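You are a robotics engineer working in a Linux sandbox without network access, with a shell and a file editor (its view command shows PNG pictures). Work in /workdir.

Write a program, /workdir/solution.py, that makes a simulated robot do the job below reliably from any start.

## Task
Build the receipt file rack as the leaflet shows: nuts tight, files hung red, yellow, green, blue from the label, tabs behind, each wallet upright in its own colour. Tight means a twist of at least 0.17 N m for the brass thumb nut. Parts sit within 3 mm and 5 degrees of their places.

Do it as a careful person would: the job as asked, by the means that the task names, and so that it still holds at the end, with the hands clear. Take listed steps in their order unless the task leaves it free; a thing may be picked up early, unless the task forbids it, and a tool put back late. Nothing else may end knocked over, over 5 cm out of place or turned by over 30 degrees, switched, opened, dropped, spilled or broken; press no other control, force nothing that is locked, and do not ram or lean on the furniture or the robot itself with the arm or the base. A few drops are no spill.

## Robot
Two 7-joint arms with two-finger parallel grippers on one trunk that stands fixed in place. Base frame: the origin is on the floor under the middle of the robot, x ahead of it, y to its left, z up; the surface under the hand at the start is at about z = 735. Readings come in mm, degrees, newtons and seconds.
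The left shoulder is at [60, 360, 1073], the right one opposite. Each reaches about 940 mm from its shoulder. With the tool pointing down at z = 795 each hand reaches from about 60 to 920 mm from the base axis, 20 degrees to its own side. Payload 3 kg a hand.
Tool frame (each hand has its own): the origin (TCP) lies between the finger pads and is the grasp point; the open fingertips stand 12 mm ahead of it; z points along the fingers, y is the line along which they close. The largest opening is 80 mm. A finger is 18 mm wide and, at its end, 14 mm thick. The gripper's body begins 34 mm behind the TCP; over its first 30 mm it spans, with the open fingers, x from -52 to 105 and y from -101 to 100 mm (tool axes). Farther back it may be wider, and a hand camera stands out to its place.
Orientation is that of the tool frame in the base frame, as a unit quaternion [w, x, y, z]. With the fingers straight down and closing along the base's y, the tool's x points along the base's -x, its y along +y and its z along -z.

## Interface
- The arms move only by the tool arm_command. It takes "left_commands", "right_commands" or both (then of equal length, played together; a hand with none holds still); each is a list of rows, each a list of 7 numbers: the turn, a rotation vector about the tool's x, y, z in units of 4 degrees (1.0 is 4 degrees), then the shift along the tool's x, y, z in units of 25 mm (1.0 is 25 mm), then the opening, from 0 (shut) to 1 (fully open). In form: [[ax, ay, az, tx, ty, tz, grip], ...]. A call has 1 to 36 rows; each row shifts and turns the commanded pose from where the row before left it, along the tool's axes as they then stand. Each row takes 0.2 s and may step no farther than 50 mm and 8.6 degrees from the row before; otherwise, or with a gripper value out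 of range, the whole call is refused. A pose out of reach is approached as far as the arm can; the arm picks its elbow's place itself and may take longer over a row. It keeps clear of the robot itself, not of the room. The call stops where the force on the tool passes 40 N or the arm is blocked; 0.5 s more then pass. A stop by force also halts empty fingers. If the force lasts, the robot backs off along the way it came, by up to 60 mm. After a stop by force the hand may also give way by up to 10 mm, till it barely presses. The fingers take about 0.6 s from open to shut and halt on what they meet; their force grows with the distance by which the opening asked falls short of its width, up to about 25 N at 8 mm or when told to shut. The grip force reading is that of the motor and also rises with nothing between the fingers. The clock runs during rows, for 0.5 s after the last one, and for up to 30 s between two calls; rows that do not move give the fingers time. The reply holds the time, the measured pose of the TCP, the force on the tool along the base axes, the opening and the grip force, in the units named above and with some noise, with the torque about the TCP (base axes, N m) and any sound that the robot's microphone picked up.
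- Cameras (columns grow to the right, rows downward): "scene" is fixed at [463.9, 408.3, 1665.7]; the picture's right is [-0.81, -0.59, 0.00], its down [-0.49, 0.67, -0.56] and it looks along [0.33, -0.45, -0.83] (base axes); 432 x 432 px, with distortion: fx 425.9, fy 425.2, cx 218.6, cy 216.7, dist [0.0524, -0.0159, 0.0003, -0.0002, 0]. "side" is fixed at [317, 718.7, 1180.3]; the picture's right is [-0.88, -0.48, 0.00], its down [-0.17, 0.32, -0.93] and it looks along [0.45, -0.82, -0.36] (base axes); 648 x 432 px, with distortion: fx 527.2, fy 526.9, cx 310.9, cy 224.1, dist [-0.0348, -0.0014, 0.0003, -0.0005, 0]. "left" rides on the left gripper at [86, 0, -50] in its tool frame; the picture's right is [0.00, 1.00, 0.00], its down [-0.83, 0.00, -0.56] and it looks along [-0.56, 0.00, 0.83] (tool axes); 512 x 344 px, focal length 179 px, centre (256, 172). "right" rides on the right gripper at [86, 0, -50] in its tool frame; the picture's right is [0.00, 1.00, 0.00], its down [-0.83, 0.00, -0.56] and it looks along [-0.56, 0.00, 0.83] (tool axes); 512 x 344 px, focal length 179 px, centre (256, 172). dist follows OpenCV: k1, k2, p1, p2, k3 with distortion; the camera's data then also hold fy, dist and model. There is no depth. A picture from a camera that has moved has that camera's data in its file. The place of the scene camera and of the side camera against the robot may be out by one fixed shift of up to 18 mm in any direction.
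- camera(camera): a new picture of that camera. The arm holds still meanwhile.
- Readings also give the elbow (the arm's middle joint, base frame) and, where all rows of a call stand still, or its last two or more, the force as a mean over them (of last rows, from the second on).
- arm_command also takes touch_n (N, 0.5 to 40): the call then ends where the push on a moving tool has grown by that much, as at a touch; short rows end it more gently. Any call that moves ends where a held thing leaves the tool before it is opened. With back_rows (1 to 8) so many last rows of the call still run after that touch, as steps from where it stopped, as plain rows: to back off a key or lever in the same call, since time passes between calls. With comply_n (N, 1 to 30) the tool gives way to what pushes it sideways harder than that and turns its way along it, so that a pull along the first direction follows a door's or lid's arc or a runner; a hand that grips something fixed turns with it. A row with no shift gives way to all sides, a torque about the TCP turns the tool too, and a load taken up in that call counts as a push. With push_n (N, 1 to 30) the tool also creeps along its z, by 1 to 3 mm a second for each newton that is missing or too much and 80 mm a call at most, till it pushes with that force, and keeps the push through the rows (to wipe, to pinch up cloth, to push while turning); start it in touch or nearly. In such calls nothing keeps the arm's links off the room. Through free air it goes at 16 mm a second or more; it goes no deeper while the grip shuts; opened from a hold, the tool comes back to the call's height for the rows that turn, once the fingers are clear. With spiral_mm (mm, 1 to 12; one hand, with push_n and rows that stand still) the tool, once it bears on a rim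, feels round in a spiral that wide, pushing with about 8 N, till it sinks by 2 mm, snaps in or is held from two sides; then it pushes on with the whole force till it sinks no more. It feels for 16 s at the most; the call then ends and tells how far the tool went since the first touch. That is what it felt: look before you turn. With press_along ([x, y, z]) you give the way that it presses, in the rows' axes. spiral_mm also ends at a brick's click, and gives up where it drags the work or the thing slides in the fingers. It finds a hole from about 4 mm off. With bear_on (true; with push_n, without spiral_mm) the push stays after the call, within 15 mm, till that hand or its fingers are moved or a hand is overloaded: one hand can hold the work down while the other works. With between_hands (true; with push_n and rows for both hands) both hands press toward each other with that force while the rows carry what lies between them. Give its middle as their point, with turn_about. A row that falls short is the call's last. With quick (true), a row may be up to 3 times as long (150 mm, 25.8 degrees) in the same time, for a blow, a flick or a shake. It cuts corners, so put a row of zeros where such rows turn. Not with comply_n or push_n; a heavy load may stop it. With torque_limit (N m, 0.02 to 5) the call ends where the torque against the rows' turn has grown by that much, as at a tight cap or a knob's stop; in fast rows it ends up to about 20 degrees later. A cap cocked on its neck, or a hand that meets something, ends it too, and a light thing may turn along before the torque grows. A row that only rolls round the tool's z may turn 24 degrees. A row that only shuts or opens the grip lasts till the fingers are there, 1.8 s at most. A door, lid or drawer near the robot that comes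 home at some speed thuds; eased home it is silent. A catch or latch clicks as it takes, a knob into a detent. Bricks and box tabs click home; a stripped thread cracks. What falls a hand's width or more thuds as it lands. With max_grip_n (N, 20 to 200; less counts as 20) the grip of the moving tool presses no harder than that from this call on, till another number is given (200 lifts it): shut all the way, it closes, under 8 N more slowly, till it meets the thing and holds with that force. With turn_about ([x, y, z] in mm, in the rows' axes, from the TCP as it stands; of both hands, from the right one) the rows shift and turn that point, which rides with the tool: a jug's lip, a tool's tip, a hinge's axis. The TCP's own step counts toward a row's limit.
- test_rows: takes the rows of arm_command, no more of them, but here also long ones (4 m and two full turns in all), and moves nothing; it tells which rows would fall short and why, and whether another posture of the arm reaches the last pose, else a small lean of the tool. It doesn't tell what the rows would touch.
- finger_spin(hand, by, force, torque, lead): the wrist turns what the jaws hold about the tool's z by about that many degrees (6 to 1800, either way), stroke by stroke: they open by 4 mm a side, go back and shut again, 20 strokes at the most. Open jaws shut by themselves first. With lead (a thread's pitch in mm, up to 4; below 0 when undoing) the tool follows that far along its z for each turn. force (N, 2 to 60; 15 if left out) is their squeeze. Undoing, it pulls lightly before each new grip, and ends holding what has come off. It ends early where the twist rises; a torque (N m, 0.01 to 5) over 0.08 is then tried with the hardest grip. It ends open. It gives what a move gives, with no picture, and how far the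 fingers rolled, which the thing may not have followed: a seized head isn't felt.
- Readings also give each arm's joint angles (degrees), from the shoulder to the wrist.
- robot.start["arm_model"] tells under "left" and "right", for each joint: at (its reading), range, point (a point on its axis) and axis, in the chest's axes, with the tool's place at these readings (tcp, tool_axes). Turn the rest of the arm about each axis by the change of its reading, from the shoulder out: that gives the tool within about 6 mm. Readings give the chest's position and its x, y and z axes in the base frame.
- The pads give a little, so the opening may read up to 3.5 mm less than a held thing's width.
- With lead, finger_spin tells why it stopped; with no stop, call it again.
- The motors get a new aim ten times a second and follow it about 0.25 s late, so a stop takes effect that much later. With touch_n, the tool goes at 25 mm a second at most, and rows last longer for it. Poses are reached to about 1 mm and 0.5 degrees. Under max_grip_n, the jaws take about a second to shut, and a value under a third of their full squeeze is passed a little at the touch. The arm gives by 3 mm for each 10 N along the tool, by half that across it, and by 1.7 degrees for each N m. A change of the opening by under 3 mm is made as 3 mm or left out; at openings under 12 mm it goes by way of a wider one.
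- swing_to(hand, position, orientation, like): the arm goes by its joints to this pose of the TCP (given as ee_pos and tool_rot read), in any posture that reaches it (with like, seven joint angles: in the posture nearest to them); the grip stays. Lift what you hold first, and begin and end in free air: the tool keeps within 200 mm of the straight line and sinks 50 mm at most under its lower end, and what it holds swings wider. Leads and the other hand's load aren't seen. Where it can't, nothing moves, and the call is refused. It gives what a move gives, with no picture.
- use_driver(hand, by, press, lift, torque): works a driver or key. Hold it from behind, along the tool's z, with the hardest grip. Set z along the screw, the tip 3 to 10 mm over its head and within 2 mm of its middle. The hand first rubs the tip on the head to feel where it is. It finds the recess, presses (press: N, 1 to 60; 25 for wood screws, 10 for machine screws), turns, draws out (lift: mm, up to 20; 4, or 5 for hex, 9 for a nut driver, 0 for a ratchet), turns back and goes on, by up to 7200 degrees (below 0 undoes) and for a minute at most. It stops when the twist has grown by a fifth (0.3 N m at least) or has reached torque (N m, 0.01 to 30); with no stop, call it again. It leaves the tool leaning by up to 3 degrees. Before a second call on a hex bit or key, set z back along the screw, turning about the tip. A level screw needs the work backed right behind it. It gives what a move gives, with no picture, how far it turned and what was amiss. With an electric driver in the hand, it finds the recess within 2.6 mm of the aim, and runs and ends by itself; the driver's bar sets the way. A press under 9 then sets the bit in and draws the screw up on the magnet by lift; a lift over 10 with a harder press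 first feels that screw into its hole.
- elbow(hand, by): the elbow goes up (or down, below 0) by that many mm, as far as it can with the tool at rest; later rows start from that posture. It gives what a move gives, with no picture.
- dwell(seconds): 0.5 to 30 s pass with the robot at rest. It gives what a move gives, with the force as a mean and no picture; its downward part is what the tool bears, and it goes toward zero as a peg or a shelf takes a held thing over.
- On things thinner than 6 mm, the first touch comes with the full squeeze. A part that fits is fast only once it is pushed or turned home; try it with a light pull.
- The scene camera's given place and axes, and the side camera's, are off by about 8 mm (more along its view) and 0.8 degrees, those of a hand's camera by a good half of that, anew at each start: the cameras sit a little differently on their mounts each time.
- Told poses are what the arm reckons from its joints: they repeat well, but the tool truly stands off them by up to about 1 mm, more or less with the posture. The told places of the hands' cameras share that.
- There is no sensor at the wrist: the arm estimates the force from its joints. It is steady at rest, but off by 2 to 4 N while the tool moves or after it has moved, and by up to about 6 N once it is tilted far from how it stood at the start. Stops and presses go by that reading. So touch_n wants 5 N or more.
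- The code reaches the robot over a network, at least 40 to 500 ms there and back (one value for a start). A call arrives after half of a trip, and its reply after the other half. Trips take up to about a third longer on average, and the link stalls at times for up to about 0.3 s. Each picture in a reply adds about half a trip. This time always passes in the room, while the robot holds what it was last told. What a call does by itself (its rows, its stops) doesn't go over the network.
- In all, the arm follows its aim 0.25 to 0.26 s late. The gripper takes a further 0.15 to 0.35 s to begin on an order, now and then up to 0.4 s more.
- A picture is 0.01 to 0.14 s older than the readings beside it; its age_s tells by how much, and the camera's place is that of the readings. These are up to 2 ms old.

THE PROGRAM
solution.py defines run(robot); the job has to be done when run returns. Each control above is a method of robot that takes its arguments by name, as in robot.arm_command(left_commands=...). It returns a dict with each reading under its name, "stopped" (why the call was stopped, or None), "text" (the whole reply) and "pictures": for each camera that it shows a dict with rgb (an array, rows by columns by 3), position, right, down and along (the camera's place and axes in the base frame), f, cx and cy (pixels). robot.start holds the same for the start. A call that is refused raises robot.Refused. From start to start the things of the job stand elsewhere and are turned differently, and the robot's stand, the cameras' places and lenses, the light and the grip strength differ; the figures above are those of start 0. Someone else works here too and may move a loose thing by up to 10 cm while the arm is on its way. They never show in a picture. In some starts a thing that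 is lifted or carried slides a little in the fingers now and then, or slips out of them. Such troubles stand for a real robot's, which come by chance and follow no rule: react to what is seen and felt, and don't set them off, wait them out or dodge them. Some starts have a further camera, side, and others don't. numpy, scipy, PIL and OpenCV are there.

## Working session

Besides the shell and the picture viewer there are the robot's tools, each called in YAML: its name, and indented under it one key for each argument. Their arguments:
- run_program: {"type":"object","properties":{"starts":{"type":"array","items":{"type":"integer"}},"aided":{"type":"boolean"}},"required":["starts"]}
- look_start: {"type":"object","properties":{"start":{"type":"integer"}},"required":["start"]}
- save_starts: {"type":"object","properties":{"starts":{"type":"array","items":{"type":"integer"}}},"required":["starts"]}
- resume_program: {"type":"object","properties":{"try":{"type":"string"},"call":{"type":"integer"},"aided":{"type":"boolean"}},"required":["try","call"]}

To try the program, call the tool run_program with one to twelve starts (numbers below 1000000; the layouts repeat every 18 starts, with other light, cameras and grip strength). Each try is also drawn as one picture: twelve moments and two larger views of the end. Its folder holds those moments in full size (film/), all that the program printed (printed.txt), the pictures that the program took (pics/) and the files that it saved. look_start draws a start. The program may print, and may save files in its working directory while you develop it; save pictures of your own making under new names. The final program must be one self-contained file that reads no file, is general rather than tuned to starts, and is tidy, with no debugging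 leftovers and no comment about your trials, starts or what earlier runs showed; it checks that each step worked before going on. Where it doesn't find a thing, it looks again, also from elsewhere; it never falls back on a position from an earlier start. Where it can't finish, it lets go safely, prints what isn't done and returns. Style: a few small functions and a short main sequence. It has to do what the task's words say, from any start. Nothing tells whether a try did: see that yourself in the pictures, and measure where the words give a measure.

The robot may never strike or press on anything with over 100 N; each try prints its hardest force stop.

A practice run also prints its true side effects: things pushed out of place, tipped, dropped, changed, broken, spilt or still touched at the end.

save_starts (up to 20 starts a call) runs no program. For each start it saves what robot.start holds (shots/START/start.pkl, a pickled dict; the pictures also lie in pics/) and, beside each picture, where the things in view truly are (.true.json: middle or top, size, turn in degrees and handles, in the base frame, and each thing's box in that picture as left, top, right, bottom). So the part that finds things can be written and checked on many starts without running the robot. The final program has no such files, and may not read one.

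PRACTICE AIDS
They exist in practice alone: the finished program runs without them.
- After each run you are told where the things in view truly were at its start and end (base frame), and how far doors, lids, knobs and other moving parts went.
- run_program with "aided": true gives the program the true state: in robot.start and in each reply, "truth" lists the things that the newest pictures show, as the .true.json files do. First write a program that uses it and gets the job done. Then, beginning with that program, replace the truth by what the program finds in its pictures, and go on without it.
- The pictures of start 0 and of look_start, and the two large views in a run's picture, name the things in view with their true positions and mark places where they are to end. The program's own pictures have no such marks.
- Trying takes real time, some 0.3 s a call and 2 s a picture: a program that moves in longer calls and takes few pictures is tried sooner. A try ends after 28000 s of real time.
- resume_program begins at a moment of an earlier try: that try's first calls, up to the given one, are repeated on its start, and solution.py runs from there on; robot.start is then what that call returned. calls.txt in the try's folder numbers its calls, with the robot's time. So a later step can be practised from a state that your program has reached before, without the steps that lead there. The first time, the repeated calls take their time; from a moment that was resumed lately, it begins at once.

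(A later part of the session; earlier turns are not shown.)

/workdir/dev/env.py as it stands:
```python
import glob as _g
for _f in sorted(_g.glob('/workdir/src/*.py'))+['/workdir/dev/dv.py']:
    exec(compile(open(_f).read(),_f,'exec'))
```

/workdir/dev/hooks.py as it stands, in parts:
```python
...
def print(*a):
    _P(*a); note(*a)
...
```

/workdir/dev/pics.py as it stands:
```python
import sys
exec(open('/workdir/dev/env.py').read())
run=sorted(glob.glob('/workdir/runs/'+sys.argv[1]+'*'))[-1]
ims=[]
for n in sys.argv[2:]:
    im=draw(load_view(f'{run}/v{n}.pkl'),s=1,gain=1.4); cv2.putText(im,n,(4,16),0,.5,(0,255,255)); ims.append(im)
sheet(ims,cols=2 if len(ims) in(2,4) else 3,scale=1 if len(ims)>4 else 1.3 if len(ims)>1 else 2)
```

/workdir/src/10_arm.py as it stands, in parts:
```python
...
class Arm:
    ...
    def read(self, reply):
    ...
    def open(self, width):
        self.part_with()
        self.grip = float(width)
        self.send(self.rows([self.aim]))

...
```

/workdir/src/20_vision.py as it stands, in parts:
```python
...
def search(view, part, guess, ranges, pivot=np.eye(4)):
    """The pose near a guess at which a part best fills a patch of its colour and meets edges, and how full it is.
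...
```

```bash
cd /workdir; python3 - <<'E'
import re,glob
rows=[]
for f in sorted(glob.glob('runs/0[678]*/log.txt')):
    L=open(f).read().split('\n')
    ev=[]
    for i,l in enumerate(L):
        m=re.search(r'catch (\d+) (\d+) \[(.*?)\] ([\d.]+) ([\d.]+)',l)
        if m:
            st,fo=float(m[4]),float(m[5])
            # next nut note
            nxt=''
            for k in L[i+1:i+30]:
                if re.search(r'\] nut \d',k) or 'catch' in k or 'nut:' in k:
                    nxt=k[:110];break
            rows.append((fo/st,st,fo,m[3],f[5:20],nxt))
rows.sort()
import numpy as np
print(np.histogram([r[0] for r in rows],bins=np.arange(0,3,.1)))
for r in rows:
    if .55<r[0]<1.3: print('%.2f'%r[0],r[1:])
E
grep -h "weight high" runs/0[5678]*/log.txt | awk '{print $4}' | sort -n | tr '\n' ' '; grep -n "weight" runs/079_start148/log.txt | cut -c1-200 | head -40
```

```text
(array([ 0,  1, 24, 38, 72, 52, 52, 25,  7,  5,  2,  8,  6,  3,  5,  3,  2,
        2,  4,  2,  4,  5,  2,  2,  2,  1,  1,  1,  1]), array([0. , 0.1, 0.2, 0.3, 0.4, 0.5, 0.6, 0.7, 0.8, 0.9, 1. , 1.1, 1.2,
       1.3, 1.4, 1.5, 1.6, 1.7, 1.8, 1.9, 2. , 2.1, 2.2, 2.3, 2.4, 2.5,
       2.6, 2.7, 2.8, 2.9]))
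0.55 (33.64, 18.56, ' 0.  -0.3  3.9', '080_start165/lo', '[541] nut 541 [  0.32   0.84 161.72] 0.78 0.77')
0.55 (24.14, 13.36, ' 0.2 -0.1  4. ', '062_start111/lo', '[441] nut 441 [ -0.01  -0.02 161.82] 0.78 0.73')
0.55 (13.98, 7.74, ' 0.7 -0.3  2.8', '079_start145/lo', '[619] nut 619 [  0.01  -0.03 161.86] 0.79 0.8')
0.56 (25.06, 13.92, '-0.3  0.2  3.6', '072_start133/lo', '[418] nut 418 [  0.27   0.69 161.29] 0.79 0.73')
0.56 (17.64, 9.8, '-0.2  0.1  4.7', '069_start122/lo', '[534] nut 534 [  0.14  -0.43 161.6 ] 0.78 0.77')
0.56 (20.25, 11.25, '-0.1  0.4  5. ', '072_start142/lo', '[589] nut 589 [ -0.01   0.03 161.58] 0.8 0.68')
0.56 (13.8, 7.67, '0.4 0.5 4.4', '079_start148/lo', '[761] nut 761 [ -0.19   0.55 161.36] 0.8 0.75')
0.56 (14.66, 8.17, '-0.3 -0.5  3.6', '080_start158/lo', '[715] nut 715 [ -0.17   0.41 161.85] 0.77 0.82')
0.56 (22.92, 12.78, '-0.2  0.1  3.4', '079_start150/lo', '[404] nut 404 [  0.06   0.16 162.01] 0.78 0.75')
0.56 (30.91, 17.32, '0.5 0.3 4.2', '068_start116/lo', '[407] nut 407 [  0.13   0.44 161.7 ] 0.86 0.68')
0.56 (18.64, 10.45, '0.  0.2 3. ', '080_start153/lo', '[422] nut 422 [ -0.09  -0.23 161.49] 0.95 0.52')
0.56 (15.08, 8.51, ' 0.3 -0.4  4.2', '080_start159/lo', '[640] nut 640 [  0.12  -0.27 161.59] 0.89 0.75')
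0.58 (21.54, 12.44, '-0.4 -0.7  3.9', '080_start161/lo', '[407] nut 407 [  0.09   0.2  161.45] 0.8 0.64')
0.58 (16.63, 9.63, '0.1 0.2 4.1', '072_start134/lo', '[315] nut 315 [  0.16   0.68 161.85] 0.76 0.75')
0.58 (12.88, 7.46, '-0.3  0.6  2.3', '079_start146/lo', '[430] nut 430 [  0.17   0.32 161.64] 0.78 0.82')
0.58 (16.56, 9.61, '0.  0.7 3.5', '079_start148/lo', '[518] nut 518 [  0.14   0.3  161.56] 0.76 0.75')
0.59 (20.35, 11.96, '-0.8 -0.6  4.9', '068_start115/lo', '[393] nut 393 [  0.23   0.61 160.93] 0.8 0.73')
0.59 (13.94, 8.2, '-0.2  0.3  3.6', '072_start141/lo', '[316] nut 316 [ -0.01  -0.02 161.79] 0.81 0.73')
0.59 (19.65, 11.56, ' 0.3 -0.2  4.7', '072_start133/lo', '[599] nut 599 [  0.09  -0.22 161.93] 0.8 0.64')
0.59 (13.29, 7.83, '-0.6  0.4  3.8', '080_start159/lo', '[315] nut 315 [  0.13   0.44 161.64] 0.77 0.73')
0.60 (10.47, 6.23, ' 0.  -0.3  3.8', '079_start152/lo', '[590] nut 590 [ -0.05   0.09 161.28] 0.74 0.82')
0.60 (23.73, 14.15, '-0.1 -0.1  3.7', '068_start118/lo', '[692] nut 692 [ -0.18   0.42 161.54] 0.78 0.75')
0.60 (15.8, 9.43, ' 0.  -0.1  3.7', '069_start126/lo', '[311] nut 311 [  0.06   0.15 162.11] 0.83 0.66')
0.60 (20.29, 12.12, ' 0.6 -0.3  3.4', '072_start141/lo', '[435] nut 435 [  0.11   0.29 161.88] 0.77 0.77')
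0.60 (13.09, 7.84, '-0.3  0.   2.5', '062_start109/lo', '[491] nut 491 [  0.01  -0.04 161.71] 0.81 0.57')
0.61 (29.68, 18.03, '0.3 0.  4.5', '062_start101/lo', '[424] nut 424 [  0.3    0.77 161.56] 0.93 0.75')
0.61 (14.17, 8.62, ' 0.2 -0.1  6.1', '062_start105/lo', '[603] nut 603 [  0.06   0.22 161.77] 0.8 0.7')
0.61 (14.1, 8.59, '-0.5  0.1  2.9', '062_start104/lo', '[336] nut 336 [  0.04   0.13 161.37] 0.78 0.73')
0.62 (14.45, 8.99, ' 0.4 -0.5  3.4', '072_start140/lo', '[634] nut 634 [ -0.45   1.07 161.56] 0.78 0.82')
0.62 (14.27, 8.88, '0.5 0.1 4.2', '062_start111/lo', '[658] nut 658 [ -0.05   0.1  161.57] 0.76 0.82')
0.62 (25.49, 15.87, '-0.1 -0.4  3. ', '062_start109/lo', '[404] nut 404 [  0.18   0.47 161.94] 0.82 0.7')
0.62 (10.68, 6.66, '-1.1  0.   2.7', '069_start128/lo', '[535] nut 535 [ -0.14  -0.34 161.47] 0.77 0.57')
0.62 (16.16, 10.09, '-0.2  0.1  4. ', '079_start154/lo', '[327] nut 327 [  0.14   0.46 161.79] 0.79 0.77')
0.63 (18.59, 11.66, '0.1 0.4 2.7', '068_start117/lo', '[393] nut 393 [  0.31   0.78 161.13] 0.79 0.7')
0.63 (13.05, 8.2, '0.  0.8 4.6', '072_start141/lo', '[616] nut 616 [ -0.19   0.42 161.71] 0.78 0.75')
0.63 (15.37, 9.66, ' 0.1 -0.8  3.6', '072_start139/lo', '[613] nut 613 [ -0.26   0.74 161.79] 0.84 0.7')
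0.63 (17.86, 11.24, '-0.5 -0.1  3.3', '062_start106/lo', '[513] nut 513 [ -0.01   0.03 161.77] 0.76 0.77')
0.63 (11.74, 7.4, '0.2 0.  3.5', '080_start157/lo', '[306] nut 306 [ -0.17  -0.46 161.56] 0.83 0.73')
0.63 (14.31, 9.03, ' 0.4 -0.2  3.8', '080_start160/lo', '[620] nut 620 [ -0.33   0.95 161.93] 0.93 0.68')
0.63 (25.09, 15.9, '0.3 0.1 2.6', '068_start114/lo', '[582] nut 582 [ -0.03   0.07 161.82] 0.95 0.64')
0.64 (15.41, 9.87, '-0.1  0.   4.6', '079_start151/lo', '[353] nut 353 [ -0.03  -0.09 161.59] 0.77 0.84')
0.64 (14.07, 9.03, '-0.2  0.8  5.8', '062_start106/lo', '[325] nut 325 [ -0.04  -0.11 161.32] 0.9 0.64')
0.64 (18.71, 12.01, ' 0.1 -0.3  4.6', '079_start156/lo', '[620] nut 620 [ -0.18   0.51 161.75] 0.82 0.8')
0.64 (14.77, 9.5, '0.  0.2 5.3', '068_start112/lo', '[539] nut 539 [  0.03  -0.1  161.72] 0.79 0.77')
0.65 (14.87, 9.65, '-0.5  0.   2.3', '069_start125/lo', '[613] nut 613 [ -0.33   0.96 161.54] 0.79 0.82')
0.65 (10.27, 6.71, '0.1 0.1 5. ', '079_start152/lo', '[305] nut 305 [  0.15   0.61 161.78] 0.78 0.77')
0.65 (28.31, 18.51, '-0.4  0.2  3.5', '079_start153/lo', '[428] nut 428 [  0.16   0.43 161.71] 0.94 0.64')
0.65 (13.86, 9.07, '-0.2 -1.   3.6', '062_start106/lo', '[609] nut 609 [ -0.49   1.44 161.71] 0.75 0.75')
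0.66 (18.6, 12.19, '-0.2  0.3  5.4', '068_start118/lo', '[327] nut 327 [ -0.1   -0.32 161.42] 0.77 0.75')
0.66 (18.84, 12.35, '0.  0.2 4. ', '079_start147/lo', '[614] nut 614 [  0.13  -0.31 161.67] 0.77 0.7')
0.66 (13.46, 8.86, ' 0.5 -0.2  3.4', '072_start135/lo', '[591] nut 591 [ -0.15   0.34 161.71] 0.75 0.91')
0.66 (14.94, 9.87, '-0.3 -0.3  3.3', '072_start144/lo', '[418] nut 418 [  0.29   0.53 161.59] 0.93 0.61')
0.66 (11.77, 7.78, '-0.3  0.4  2.5', '080_start162/lo', '[305] nut 305 [ -0.06  -0.13 161.93] 0.78 0.68')
0.66 (14.63, 9.72, '-0.3  0.6  2.7', '062_start102/lo', '[349] nut 349 [  0.11   0.31 161.76] 0.77 0.66')
0.66 (17.04, 11.33, '-0.5 -0.4  3.4', '069_start114/lo', '[599] nut 599 [ -0.22   0.51 161.56] 0.87 0.66')
0.67 (16.61, 11.13, '-0.9 -0.9  4.1', '079_start155/lo', '[692] nut 692 [ -0.06   0.17 161.36] 0.78 0.73')
0.67 (13.16, 8.86, ' 0.  -0.3  4.5', '069_start122/lo', '[631] nut 631 [  0.09  -0.23 161.6 ] 0.79 0.68')
0.67 (13.01, 8.76, ' 0.1 -0.7  2.9', '069_start115/lo', '[839] nut 839 [ -0.01   0.02 162.03] 0.78 0.82')
0.68 (9.18, 6.2, '0. 0. 3.', '069_start124/lo', '[324] nut 324 [  0.     0.02 161.72] 0.94 0.61')
0.68 (14.56, 9.87, '-0.2  0.   5.1', '062_start111/lo', '[346] nut 346 [  0.04   0.12 161.95] 0.78 0.66')
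0.68 (24.04, 16.33, '0.1 0.3 4.4', '080_start167/lo', '[394] nut 394 [ -0.14  -0.36 161.52] 0.79 0.75')
0.68 (13.93, 9.47, '-0.3 -0.3  2.7', '069_start131/lo', '[710] nut 710 [  0.07  -0.17 161.92] 0.91 0.7')
0.68 (10.32, 7.03, '-0.6  0.7  2.4', '062_start103/lo', '[352] nut 352 [  0.13   0.36 161.71] 0.8 0.64')
0.68 (6.28, 4.28, ' 0.  -0.1  3.1', '068_start112/lo', '[320] nut 320 [  0.     0.01 161.51] 0.77 0.77')
0.68 (30.15, 20.57, ' 0.5 -0.3  5.3', '072_start142/lo', '[387] nut 387 [  0.3    0.66 161.95] 0.8 0.68')
0.68 (14.62, 10.0, ' 0.5 -0.4  4.2', '080_start161/lo', '[653] nut 653 [ -0.05   0.14 161.62] 0.79 0.91')
0.68 (15.74, 10.77, '-0.1  0.3  4.9', '069_start128/lo', '[981] nut 981 [ -0.11   0.41 161.55] 0.82 0.77')
0.69 (17.43, 11.97, ' 0.4 -0.1  4. ', '068_start119/lo', '[952] nut 952 [  0.25  -0.57 161.72] 0.77 0.73')
0.69 (12.2, 8.39, '-0.2  0.   2.6', '068_start116/lo', '[328] nut 328 [  0.08   0.33 161.49] 0.8 0.75')
0.69 (17.14, 11.85, '-0.1  0.2  3.6', '079_start151/lo', '[688] nut 688 [ -0.13   0.3  161.7 ] 0.78 0.73')
0.69 (21.6, 14.96, ' 0.3 -0.5  5.7', '068_start113/lo', '[411] nut 411 [ -0.01  -0.01 161.97] 0.79 0.61')
0.69 (17.34, 12.01, '0.2 0.1 4. ', '072_start138/lo', '[697] nut 697 [ -0.11   0.33 161.7 ] 0.78 0.86')
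0.69 (24.04, 16.67, '0.  0.  3.4', '062_start103/lo', '[431] nut 431 [  0.24   0.51 161.83] 0.82 0.66')
0.69 (24.57, 17.04, ' 0.3 -0.1  3.5', '072_start138/lo', '[423] nut 423 [ -0.07  -0.15 161.41] 0.76 0.77')
0.69 (29.92, 20.79, ' 0.  -0.3  3.6', '062_start103/lo', '[644] nut 644 [ -0.12   0.37 161.8 ] 0.88 0.64')
0.70 (14.49, 10.08, '-0.1 -0.2  3.5', '062_start108/lo', '[704] nut 704 [ -0.38   1.27 161.94] 0.8 0.75')
0.70 (19.55, 13.61, ' 0.  -0.2  2.6', '079_start155/lo', '[487] nut 487 [ -0.07  -0.24 161.56] 0.79 0.89')
0.70 (17.65, 12.39, ' 0.5 -0.1  5.9', '080_start167/lo', '[616] nut 616 [ -0.11   0.25 161.85] 0.81 0.7')
0.71 (13.58, 9.59, '-0.1 -0.1  3.9', '080_start158/lo', '[371] nut 371 [ -0.18  -0.59 161.77] 0.78 0.73')
0.71 (23.42, 16.54, '-0.1 -0.3  3.5', '068_start114/lo', '[731] nut 731 [  0.05  -0.12 161.74] 0.93 0.61')
0.71 (27.79, 19.76, '0.6 0.2 3.5', '080_start159/lo', '[402] nut 402 [  0.13   0.36 161.75] 0.8 0.68')
0.72 (13.5, 9.67, ' 0.1 -0.8  2.1', '068_start115/lo', '[613] nut 613 [ -0.38   0.91 161.75] 0.82 0.68')
0.72 (16.26, 11.68, '0.1 0.2 3.3', '062_start109/lo', '[617] nut 617 [ -0.39   0.95 161.38] 0.83 0.73')
0.72 (15.78, 11.36, '-0.3  0.2  2.6', '079_start145/lo', '[357] nut 357 [ -0.03  -0.1  161.76] 0.83 0.68')
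0.73 (13.42, 9.76, ' 0.4 -0.4  4.2', '068_start116/lo', '[657] nut 657 [ -0.53   1.06 161.94] 0.87 0.73')
0.73 (20.53, 14.99, '0.  0.2 3. ', '072_start134/lo', '[694] nut 694 [ -0.19   0.36 161.78] 0.92 0.73')
0.74 (20.34, 14.99, '-0.5  0.4  4.8', '062_start110/lo', '[809] nut 809 [  0.07  -0.27 161.85] 0.77 0.8')
0.75 (15.6, 11.68, '0.2 0.  4.4', '069_start126/lo', '[444] nut 444 [  0.25   0.46 162.03] 0.91 0.64')
0.75 (15.85, 11.88, '-0.4  0.   3.5', '072_start144/lo', '[597] nut 597 [ -0.15   0.57 161.44] 0.8 0.73')
0.75 (13.45, 10.1, '0.  0.  3.6', '069_start129/lo', '[639] nut 639 [  0.01  -0.02 161.32] 0.77 0.95')
0.75 (23.95, 18.03, '0.2 0.  3.7', '068_start122/lo', '[417] nut 417 [  0.4    1.03 161.87] 0.88 0.73')
0.76 (14.39, 10.9, '-0.4  0.1  3.9', '080_start157/lo', '[565] nut 565 [ -0.15   0.43 161.33] 0.78 0.84')
0.77 (23.36, 17.91, ' 0.2 -0.1  4.3', '079_start154/lo', '[428] nut 428 [  0.18   0.47 161.98] 0.79 0.73')
0.77 (17.21, 13.26, ' 0.  -0.2  2.5', '079_start146/lo', '[750] nut 750 [ -0.1    0.37 161.57] 0.79 0.73')
0.77 (13.65, 10.52, '-0.4 -0.3  3.3', '069_start130/lo', '[604] nut 604 [ -0.1    0.28 162.06] 0.76 0.82')
0.78 (24.4, 18.92, ' 0.2 -0.1  4.5', '072_start137/lo', '[487] nut 487 [  0.     0.02 161.66] 0.8 0.75')
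0.78 (19.59, 15.24, '0.3 0.4 3.5', '069_start124/lo', '[416] nut 416 [  0.17   0.38 161.67] 0.94 0.61')
0.78 (20.98, 16.4, '0.3 0.3 2.8', '079_start155/lo', '[564] nut 564 [ -0.02  -0.05 161.55] 0.79 0.75')
0.78 (7.44, 5.82, '-0.5  0.2  3.8', '079_start148/lo', '[395] nut 395 [ -0.06  -0.16 161.41] 0.77 0.68')
0.79 (22.39, 17.61, ' 0.6 -0.2  4.2', '062_start107/lo', '[398] nut 398 [ -0.35  -0.75 161.63] 0.77 0.75')
0.79 (26.95, 21.27, '-1.  -0.2  5.5', '079_start151/lo', '[432] nut 432 [ -0.49  -1.28 162.03] 0.77 0.89')
0.79 (16.91, 13.41, '0.  0.6 3.3', '069_start128/lo', '[663] nut 663 [  0.09   0.16 161.49] 0.76 0.75')
0.81 (25.09, 20.24, '-0.1  0.5  2. ', '062_start102/lo', '[429] nut 429 [ -0.04  -0.08 162.04] 0.78 0.86')
0.81 (11.81, 9.62, '-0.1 -0.3  4.4', '062_start102/lo', '[785] nut 785 [  0.    -0.02 161.55] 0.77 0.89')
0.83 (20.24, 16.78, '0.4 0.  3.9', '069_start132/lo', '[400] nut 400 [  0.23   0.61 161.87] 0.79 0.8')
0.85 (15.84, 13.53, '0.  0.2 5.3', '079_start150/lo', '[590] nut 590 [  0.22  -0.51 161.64] 0.94 0.57')
0.88 (23.25, 20.42, '-0.4 -0.4  3.3', '069_start131/lo', '[390] nut 390 [  0.31   0.8  161.95] 0.81 0.68')
0.89 (10.78, 9.6, '0.  0.2 5.2', '068_start119/lo', '[492] nut 492 [ -0.05  -0.16 162.02] 0.85 0.73')
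0.89 (16.3, 14.55, '-0.1 -0.5  2.8', '069_start124/lo', '[606] nut 606 [ -0.16   0.43 161.73] 0.92 0.82')
0.90 (24.59, 22.2, '-0.2 -0.6  5.1', '080_start162/lo', '[413] nut 413 [  0.12   0.23 164.68] 0.0 0.39')
0.93 (25.17, 23.33, '0.4 0.4 4.7', '072_start135/lo', '[398] nut 398 [ -0.1   -0.24 161.49] 0.79 0.77')
0.98 (15.06, 14.79, '-1.  -0.1  4. ', '080_start160/lo', '[440] nut 440 [  0.25   0.54 161.65] 0.79 0.7')
1.00 (23.24, 23.16, '-0.6  0.   4.4', '072_start140/lo', '[452] nut 452 [  0.1    0.25 161.71] 0.79 0.68')
1.00 (19.08, 19.05, '-0.8  0.7  4.7', '069_start115/lo', '[586] nut 586 [  0.18   0.48 161.36] 0.83 0.77')
1.02 (21.45, 21.91, '-0.5  0.3  5.2', '069_start124/lo', '[410] catch 407 410 [0.3 0.4 3.5] 19.59 15.24')
1.07 (22.54, 24.08, '0.  0.6 4.5', '069_start125/lo', '[425] catch 422 425 [0.  0.2 4. ] 15.17 3.85')
1.10 (24.58, 27.05, '-0.2 -0.5  4.6', '069_start125/lo', '[405] catch 402 405 [-0.6  0.3  5.6] 12.38 15.25')
1.12 (16.58, 18.65, '-0.4  0.5  4.4', '068_start112/lo', '[408] catch 405 408 [0.1 0.4 1.6] 16.61 4.75')
1.13 (13.85, 15.7, '0.  0.7 4.1', '080_start162/lo', '[407] catch 404 407 [-0.2 -0.6  5.1] 24.59 22.2')
1.15 (13.21, 15.15, '0.4 0.  5.2', '080_start161/lo', '[323] catch 320 323 [0.  0.2 4.5] 12.11 4.89')
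1.16 (24.06, 27.87, '-0.9  0.1  3.9', '062_start104/lo', '[427] catch 424 427 [ 0.4 -0.4  2.4] 19.5 7.67')
1.17 (12.43, 14.51, '-0.1  0.5  4.1', '069_start130/lo', '[598] catch 595 598 [-0.4 -0.3  3.3] 13.65 10.52')
1.17 (25.09, 29.42, '-0.4 -0.2  5.3', '068_start123/lo', '[397] catch 394 397 [-0.2  0.   5.3] 24.46 29.94')
1.18 (12.29, 14.47, '-0.1  0.   4.8', '072_start143/lo', '[326] catch 323 326 [ 0.1 -0.2  6.1] 10.04 3.36')
1.21 (18.06, 21.87, '-0.7  0.   4.7', '069_start115/lo', '[570] catch 567 570 [0.1 0.8 5.2] 22.0 29.45')
1.22 (24.46, 29.94, '-0.2  0.   5.3', '068_start123/lo', '[407] catch 404 407 [0.5 0.2 4.9] 25.63 12.06')
1.23 (19.23, 23.67, '-0.2  0.2  4.9', '062_start109/lo', '[398] catch 395 398 [-0.1 -0.4  3. ] 25.49 15.87')
1.23 (12.38, 15.25, '-0.6  0.3  5.6', '069_start125/lo', '[415] catch 412 415 [0.  0.6 4.5] 22.54 24.08')
1.24 (25.11, 31.04, '-0.3  0.   4.4', '062_start101/lo', '[418] catch 415 418 [0.3 0.  4.5] 29.68 18.03')
1.28 (12.43, 15.93, '-1.   1.4  3.7', '072_start144/lo', '[412] catch 409 412 [-0.3 -0.3  3.3] 14.94 9.87')
-0.96 -0.85 -0.76 -0.73 -0.68 -0.68 -0.67 -0.66 -0.66 -0.52 -0.51 -0.44 -0.4 -0.38 -0.38 -0.37 -0.37 -0.34 -0.32 -0.28 -0.27 -0.26 -0.24 -0.23 -0.23 -0.23 -0.22 -0.21 -0.21 -0.21 -0.18 -0.18 -0.18 -0.17 -0.16 -0.16 -0.14 -0.12 -0.1 -0.1 -0.09 -0.09 -0.08 -0.08 -0.05 -0.04 -0.04 -0.02 -0.01 -0.0 0.0 0.01 0.01 0.02 0.03 0.03 0.07 0.07 0.08 0.08 0.09 0.1 0.1 0.11 0.12 0.13 0.14 0.16 0.17 0.18 0.19 0.19 0.21 0.27 0.29 0.31 0.31 0.33 0.34 0.36 0.36 0.38 0.54 6.22 9.21 26:[99] locate weight 99 [ 645.96 -433.7   774.     64.44] 0.98 0.96
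27:[103] locate weight 103 [ 645.58 -433.66  774.     64.78] 1.0 0.96
31:[114] locate weight 114 [ 621.69 -408.27  774.     65.19] 0.89 0.58
33:[123] sight weight 123 [-0.33 -0.45  0.25  0.07  0.56 -0.7 ] 0.57
38:[134] weight high 9.21
39:[135] the weight: the weight does not lie flat in its pocket
40:[135]   where set_weight:941 <- attempt:1867
45:[149] match weight [143, 146, 149] [802.23 -44.44 773.88  89.42  -8.35  -1.92] 0.98 0.93 0.79
47:[149] hunted weight [801.75 -42.25 788.71  89.42  -8.35  -1.92] 8.57
54:[171] match weight [165, 168, 171] [ 638.07 -307.73  760.83    0.38    0.73    0.09] 0.99 0.75 0.82
56:[171] hunted weight [ 637.88 -307.76  775.82    0.38    0.73    0.09] 0.73
58:[178] locate weight 178 [ 639.13 -307.92  774.      0.78] 0.96 0.91
59:[182] locate weight 182 [ 638.14 -308.23  774.      0.08] 1.0 0.95
61:[192] sight weight 192 [-0.14 -0.48  0.06  0.09  0.43 -0.43] 0.9
65:[202] weight high 0.1
```

```bash
cd /workdir; awk '/^\[6[0-9][0-9]\]|^\[7[0-9][0-9]\]|^\[8[0-4][0-9]\]/' runs/080_start162/log.txt | cut -c1-200 | grep -v "swing\|test 7\|REPORT\|TRUTH" | sed -n 1,110p
```

```text
[605] nut 605 [  0.08  -0.38 159.22] 0.79 0.7
[617] nut 617 [  0.04  -0.21 156.19] 0.79 0.73
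[624] twist 0.02
[627] twist 0.24
[630] twist 0.09
[633] twist 0.17
[636] twist 0.08
[638] == checkpoint 13 call 638 t 1123.9
[643] base 643 [773.09 -84.87 765.96  -0.14] 1.0
[647] locate nut 647 [584.19  68.76 758.     0.63] 0.0 0.25
[650] locate nut 650 [587.25  67.75 758.    -0.45] 0.0 0.32
[653] locate nut 653 [587.68  75.2  758.    -0.  ] 0.0 0.3
[653] the near right nut: the nut is not in sight
[653]   where seek:650 <- take_nut:1096 <- fetch_nut:1112 <- set_nut:1233 <- attempt:1900
[667] match nut [661, 664, 667] [702.06  93.49 756.37  80.7  -89.6  169.45] 0.97 0.96 0.53
[676] match nut [670, 673, 676, 661, 664, 667] [703.03  93.88 755.93 -76.53 -89.69  20.64] 0.99 0.85 0.68
[676] flips [-672.48 -672.09 -793.19 -792.83]
[676] hunted nut [703.69  99.09 755.9   -7.17   0.11 -90.29] 90.29
[678] rake green file 18.76 -49.53 -17.45
[680]   l 8 touch_n=5 at [805.7  135.2  889.47] err [-0.36 -1.22  0.5 ] [-0.  -0.2 -0.1] f [-2.   1.5 -1.2] t [-0.03 -0.33  0.03] w 12.5 
[693] match nut [687, 690, 693] [623.42 102.23 755.79  -3.84  -0.32 -89.05] 1.0 0.95 0.77
[702] match nut [696, 699, 702, 687, 690, 693] [623.57 102.14 755.61  -5.68   0.77 -88.86] 0.99 0.95 0.78
[702] flips [-793.71 -792.04 -576.59 -579.14]
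[702] hunted nut [624.09 107.36 755.71  -5.68   0.77 -88.86] 88.86
[705] slide right [617.28  91.75 778.73   0.    -0.     0.  ] [  -0. -159.    0.]
[707]   r 21 touch_n=5 at [617.09  92.48 777.97] err [-0.14  0.71 11.23] [ 0.   0.1 -0. ] f [ 1.1 -2.   0.4] t [0.33 0.14 0.01] w 0.0 row 18 (right hand): TOUCH; the commanded pose now lies on t
[708]   r 4 push_n=7 at [617.29  92.58 777.67] err [ 0.    0.82 -0.3 ] [ 0.1 -0.1 -0.1] f [ 0.7 -3.8  6.6] t [0.36 0.09 0.02] w 0.0 
[710]   r 43 push_n=7 at [616.19 -58.12 756.07] err [ -1.1    9.12 -21.61] [ 0.3 -0.2  0.5] f [-0.4 14.9  6.7] t [0.08 0.15 0.15] w 0.0 
[723] match nut [717, 720, 723] [622.76  43.91 753.21  40.47   0.11  -0.46] 1.0 1.0 0.77
[732] match nut [726, 729, 732, 717, 720, 723] [622.57  43.8  753.    39.34  -0.09  -0.9 ] 0.99 0.99 0.86
[732] flips [0.25 0.25 3.75 3.75]
[732] hunted nut [622.52  43.87 758.25  -5.66   0.57  -0.7 ] 0.9
[735] base 735 [773.03 -97.68 765.96   1.39] 0.29
[735] base 735 [ 773.56 -123.11  765.96    1.46] 0.6
[739] locate nut 739 [622.63  43.44 758.    -0.  ] 1.0 0.84
[742] locate nut 742 [622.76  43.65 758.     0.  ] 1.0 0.98
[744]   l 5 touch_n=5 at [621.8   43.7  759.67] err [-0.96  0.01 -0.8 ] [0.2 0.2 0. ] f [-1.4  1.   0.6] t [ 0.08 -0.2   0.1 ] w 29.0 
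[748]   l 5 touch_n=5.0 at [610.1  -85.5  767.27] err [-0.57 -0.16  9.82] [ 0.3  0.2 -0.1] f [-3.4  2.6  1.2] t [-0.06 -0.41 -0.11] w 21.2 row 4 (left hand): TOUCH; the commanded pose now lies on the
[755] locate nut 755 [607.84 -92.93 764.77   0.12] 0.62 0.39
[758] locate nut 758 [606.25 -92.63 764.77   0.29] 0.65 0.59
[761] locate nut 761 [598.55 -85.19 764.77   0.25] 0.0 0.23
[764] locate nut 764 [615.61 -89.7  764.77   0.39] 0.0 0.27
[767] locate nut 767 [613.21 -99.98 764.77   0.3 ] 0.01 0.25
[767] the near right nut: the nut is not in sight
[767]   where seek:650 <- take_nut:1097 <- fetch_nut:1119 <- set_nut:1233 <- attempt:1900
[781] match nut [775, 778, 781] [ 627.02 -138.29  754.03   -4.8    -0.81    0.41] 1.0 1.0 0.63
[790] match nut [784, 787, 790, 775, 778, 781] [ 626.86 -138.48  753.45   -4.25   -0.41    0.73] 1.0 1.0 0.76
[790] flips [0.7 0.7 3.8 3.8]
[790] hunted nut [ 626.89 -138.55  758.7    -4.25   -0.41    0.73] 0.83
[793] transfer right [ 626.89 -138.55  758.7    -4.25   -0.41    0.73] [610.69 -85.31 758.     0.09  -0.     0.  ] [0. 0. 0.] 780.7
[795]   r 12 touch_n=5.0 at [ 626.39 -138.92  758.57] err [-0.47 -0.38 -0.14] [-0.  -0.2  0.3] f [ 1.8 -0.9  0.2] t [ 0.27  0.16 -0.06] w 34.2 
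[798]   r 27 touch_n=5 at [610.39 -85.82 766.57] err [-0.3  -0.51 16.53] [ 0.1 -0.   0.1] f [ 3.6  0.  -0.6] t [ 0.28  0.24 -0.06] w 21.8 row 20 (right hand): TOUCH; the commanded pose now lies on t
[799]   r 9 touch_n=5 at [610.39 -85.82 766.57] err [-0.28 -0.51 16.6 ] [ 0.1 -0.   0.1] f [ 3.4 -0.6 -0.6] t [ 0.33  0.24 -0.09] w 21.8 row 3 (right hand): TOUCH; the commanded pose now lies on th
[810] match nut [804, 807, 810] [611.87 -97.77 759.51 -64.36  88.41 150.48] 0.99 0.85 0.66
[819] match nut [813, 816, 819, 804, 807, 810] [ 613.23  -99.07  755.25 -108.91   89.28 -160.52] 0.99 0.87 0.71
[819] flips [-1081.78 -1082.42  -677.17  -677.71]
[819] hunted nut [ 613.28 -104.31  755.19    0.57    0.24   90.68] 90.68
[822] test 14 every row is in reach
[822] transfer left [ 613.24 -102.78  762.46  -89.31  -25.68    0.27] [605.66 -85.32 762.51   0.09  40.     0.  ] [-7.25  0.   -1.62] 912.46
[825]   l 12 touch_n=5.0 at [ 613.5  -102.5   763.57] err [0.24 0.31 1.07] [0.1 0.  0. ] f [-0.2  3.   0.1] t [-0.12 -0.14 -0.04] w 34.2 
[829]   l 27 touch_n=5 at [605.9  -85.2  768.97] err [ 0.28  0.09 14.41] [ 0.1  0.1 -0.1] f [-2.   2.6  1. ] t [-0.12 -0.31 -0.11] w 21.2 row 22 (left hand): TOUCH; the commanded pose now lies on th
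[830]   l 8 touch_n=5 at [605.9  -85.3  768.97] err [ 0.3  -0.02 14.4 ] [ 0.   0.1 -0.1] f [-1.8  2.5  1.5] t [-0.15 -0.3  -0.07] w 21.2 row 3 (left hand): TOUCH; the commanded pose now lies on the
[843] match nut [837, 840, 843] [605.74 -95.41 757.12 -72.12  89.02 -42.16] 0.98 0.9 0.47
```

```bash
cd /workdir; awk '/^\[39[0-9]\]|^\[40[0-9]\]|^\[41[0-5]\]/' runs/080_start162/log.txt | cut -c1-200; grep -n "probe(" src/*; python3 dev/pics.py 080_start162 394 397 404 407 413; ls runs/080_start162/pics | grep -E "^(39[0-9]|40[0-9]|41[0-5])"
```

```text
[391]   l 5 touch_n=5 at [691.2   18.4  932.27] err [ 0.45 -0.06  3.48] [-0.  -0.1 -0.1] f [-1.3  2.6  0.1] t [-0.08 -0.31 -0.06] w 21.8 row 5 (left hand): TOUCH; the commanded pose now lies on the
[391] nut on [ 0.  -2.3  0. ] [  0.2   -1.66 162.73] 1.07
[392]   l 6 push_n=6 at [690.6   18.2  932.07] err [-0.17 -0.26 -0.2 ] [-0.  -0.1  0.4] f [-1.6  1.3  5.2] t [ 0.1  -0.45 -0.03] w 21.8 
[397] catch 394 397 [0.  0.7 4.1] 13.85 15.7
[401]   l 5 touch_n=5 at [691.5   22.3  932.37] err [ 0.7  -0.76  3.63] [ 0.1 -0.1  0.2] f [0.4 2.5 0.7] t [-0.17 -0.07 -0.04] w 21.8 row 5 (left hand): TOUCH; the commanded pose now lies on the
[401] nut on [0.  2.3 0. ] [  0.49   2.25 162.83] 1.07
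[402]   l 6 push_n=6 at [691.4   23.1  932.07] err [ 0.67  0.07 -0.3 ] [ 0.1 -0.1  0.1] f [-1.4  0.3  4.9] t [ 0.02 -0.25  0.06] w 21.8 
[407] catch 404 407 [-0.2 -0.6  5.1] 24.59 22.2
[408]   l 15 push_n=6 at [692.3   21.4  932.07] err [1.5  0.67 0.35] [-0.3  0.   0.1] f [-2.7  1.8  5.3] t [ 0.02 -0.57  0.08] w 21.8 
[409]    TEXT heard: thud
[413] nut 413 [  0.12   0.23 164.68] 0.0 0.39
[413] the near left nut: the nut is not on its stud
[413]   where nut_height:1154 <- tighten:1214 <- set_nut:1238 <- attempt:1900
[413] REPORT left [691.  21. 930. -28.  25.  -0.] False
[413] REPORT right [ 480. -350. 1040.    0.   -0.    0.] False
[414] TRUTH []
src/30_job.py:105:def probe(arm, point, pitch=15.):
src/30_job.py:117:    probe(arm, top, 25)
src/40_weight.py:71:    high = probe(arm, apply(job.base, at(seat) - (5, 0, 0)), 20)
```

View /workdir/v/a.png

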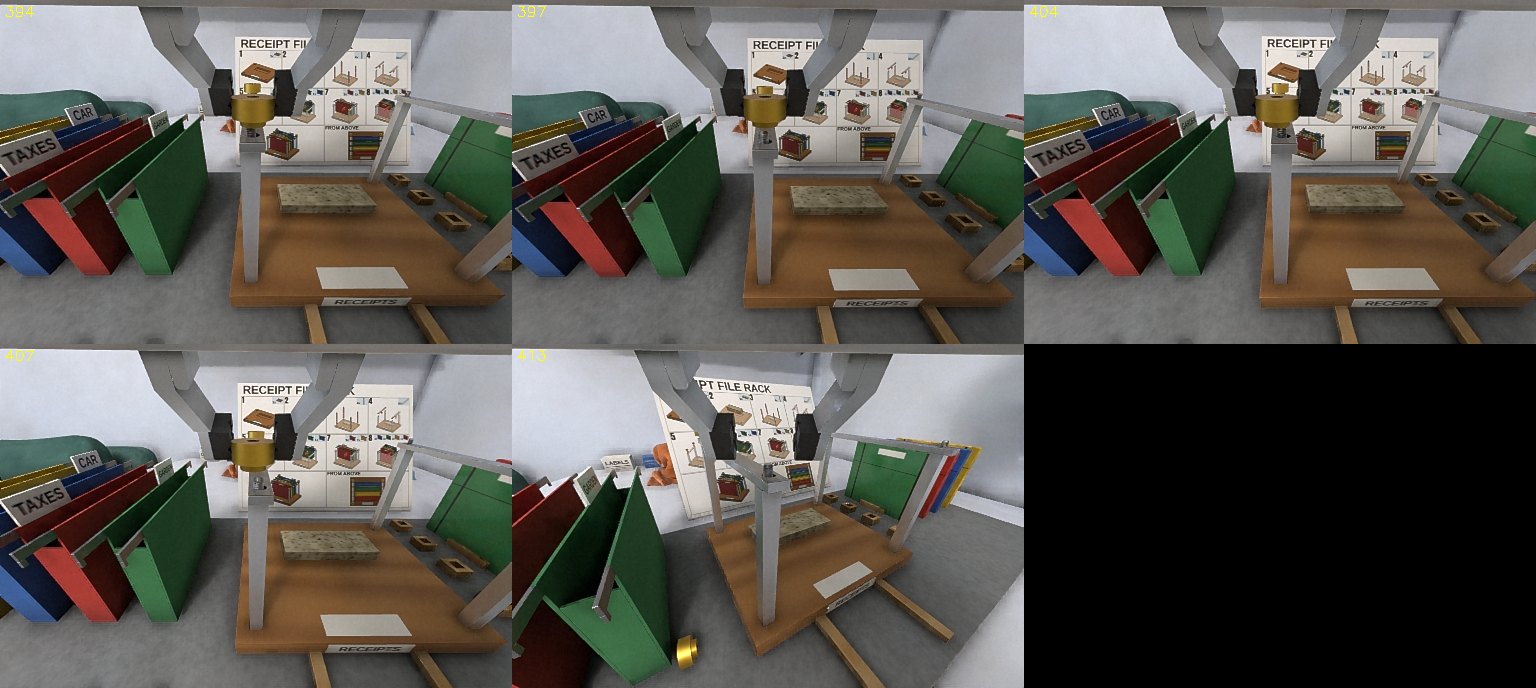

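```bash
cd /workdir; cat dev/env.py | head -60; sed -n 1,75p src/20_vision.py
```

```text
import glob as _g
for _f in sorted(_g.glob('/workdir/src/*.py'))+['/workdir/dev/dv.py']:
    exec(compile(open(_f).read(),_f,'exec'))
# ---------------------------------------------------------------- pictures

# A tone is the way in which the colour changes when an edge is crossed into a part.
BRIGHT = vec(1, 1, 1) / 3
DARK = -BRIGHT
WARM = vec(.7, 0, -.7)
PAPER = vec(0, .5, .5)
COOL = vec(-.3, 0, 1)
ANY = vec(0, 0, 0)

FIX = (0, 1)            # a range that is not searched

# Hue, its spread, and the range of saturation of each material.
COLOURS = {"wood": (29, 9, .35, .85), "granite": (40, 14, .15, .42), "brass": (43, 8, .5, 1.),
           "red": (2, 14, .4, 1.), "yellow": (45, 9, .5, 1.), "green": (131, 30, .25, 1.),
           "blue": (218, 22, .35, 1.)}


def sample(image, pixels):
    pixels = np.clip(pixels, -9, 999).astype(np.float32)
    return cv2.remap(image, pixels[..., 0], pixels[..., 1], cv2.INTER_CUBIC, borderMode=cv2.BORDER_REPLICATE)


class View:
    """A picture of a hand camera, with the camera's corrected place."""

    def __init__(self, picture, mount, white, tool, opening):
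        self.rgb = (picture["rgb"] / white).astype(np.float32)
        self.focal, self.centre = picture["f"], vec(picture["cx"], picture["cy"]) - .5
        self.told = np.eye(4)
        self.told[:3] = np.column_stack([picture[k] for k in ("right", "down", "along", "position")])
        self.tool, self.opening, self.blocks = tool, opening, []
        self.remount(mount)

    def remount(self, mount):
        self.camera = self.told @ pose(*mount)
        self.eye = at(self.camera)

    def project(self, points):
        local = (points - self.eye) @ self.camera[:3, :3]
        return self.centre + self.focal * local[..., :2] / np.maximum(local[..., 2:], 1.)

    def pick(self, image, points):
        """The values of an image where the points appear."""
        pixels = np.clip(np.rint(self.project(points)), 0, vec(*image.shape[::-1]) - 1).astype(int)
        return image[pixels[..., 1], pixels[..., 0]]

    def shows(self, points):
        """Which points lie within the picture and are not behind a finger or a known part."""
        pixels = self.project(points)
        seen = np.all((pixels > 2) & (pixels < vec(*self.rgb.shape[1::-1]) - 3), axis=-1)
        eye, ends = apply(inv(self.tool), self.eye), apply(inv(self.tool), points)
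        for x in (-9, 0, 9):
            share = (eye[0] - x) / np.maximum(eye[0] - ends[..., 0], 1e-6)
            cut = eye + share[..., None] * (ends - eye)
            side = np.abs(cut[..., 1]) - self.opening / 2 - np.clip(-.5 * (cut[..., 2] + 8), 0, 12)
            seen &= ~((share < 1) & (cut[..., 2] < 13.5) & (side > -1.5) & (side < 17))
        for shape, T in self.blocks:
            eye, ends = apply(inv(T), self.eye), apply(inv(T), points)
            low, high = ((bound - eye) / (ends - eye + 1e-9)
                         for bound in (shape.min((0, 1)) - 1.5, shape.max((0, 1)) + 1.5))
            enter, leave = np.minimum(low, high).max(-1), np.maximum(low, high).min(-1)
            seen &= (enter > leave) | (enter > 1) | (leave < 0)
        return seen

    def likeness(self, colour):
        """For each pixel, from 0 to 1, how much it looks like a material; a half behind the fingers."""
        h, s, v = cv2.split(cv2.cvtColor(cv2.GaussianBlur(self.rgb, (0, 0), .7), cv2.COLOR_RGB2HSV))
        if colour in ("metal", "bright metal"):
            ground = cv2.morphologyEx(cv2.GaussianBlur(v, (0, 0), 1), cv2.MORPH_OPEN, np.ones((31, 31)))
            if colour == "bright metal":
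                mat = vec(750, 0, MAT) + grid((160, 6), (500, 6), FIX)
                mat = mat[self.shows(mat) & (self.pick(s, mat) < .2)]
                ground = np.maximum(ground, 1.1 * np.median(self.pick(v, mat)))
            like = np.clip((v / (ground + 1) - 1.1) / .2, 0, 1) * np.clip((.22 - s) / .08, 0, 1)
```

```bash
cd /workdir; grep -n "def V" -A22 dev/dv.py; ls runs/080_start162 | head -30; ls runs/080_start162/pics | head
```

```text
32:def V(run,n): return load_view(sorted(glob.glob(f'/workdir/runs/{run}*'))[-1]+f'/v{n}.pkl')
33-class _pk(pickle.Pickler):
34-    def persistent_id(s,o): return o.name if isinstance(o,Part) else None
35-class _upk(pickle.Unpickler):
36-    def persistent_load(s,n):
37-        L=[p for g in list(globals().values()) for p in (g.values() if isinstance(g,dict) else g if isinstance(g,list) else [g]) if isinstance(p,Part)]
38-        return [p for p in L if p.name==n][0]
39-def CK(run,n): return _upk(open(sorted(glob.glob(f'/workdir/runs/{run}*'))[-1]+f'/ck_{n}.pkl','rb')).load()
calls.txt
ck_0.pkl
ck_1.pkl
ck_10.pkl
ck_11.pkl
ck_12.pkl
ck_13.pkl
ck_2.pkl
ck_3.pkl
ck_4.pkl
ck_5.pkl
ck_6.pkl
ck_7.pkl
ck_8.pkl
ck_9.pkl
ck_end.pkl
elbow.txt
film
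film.png
log.txt
pics
printed.txt
scene1031.png
scene1278.png
scene1450.png
scene1492.png
scene1532.png
scene1557.png
scene1585.png
scene414.png
000_left.json
000_left.png
000_right.json
000_right.png
000_scene.json
000_scene.png
000_side.json
000_side.png
004_left.json
004_left.png
```

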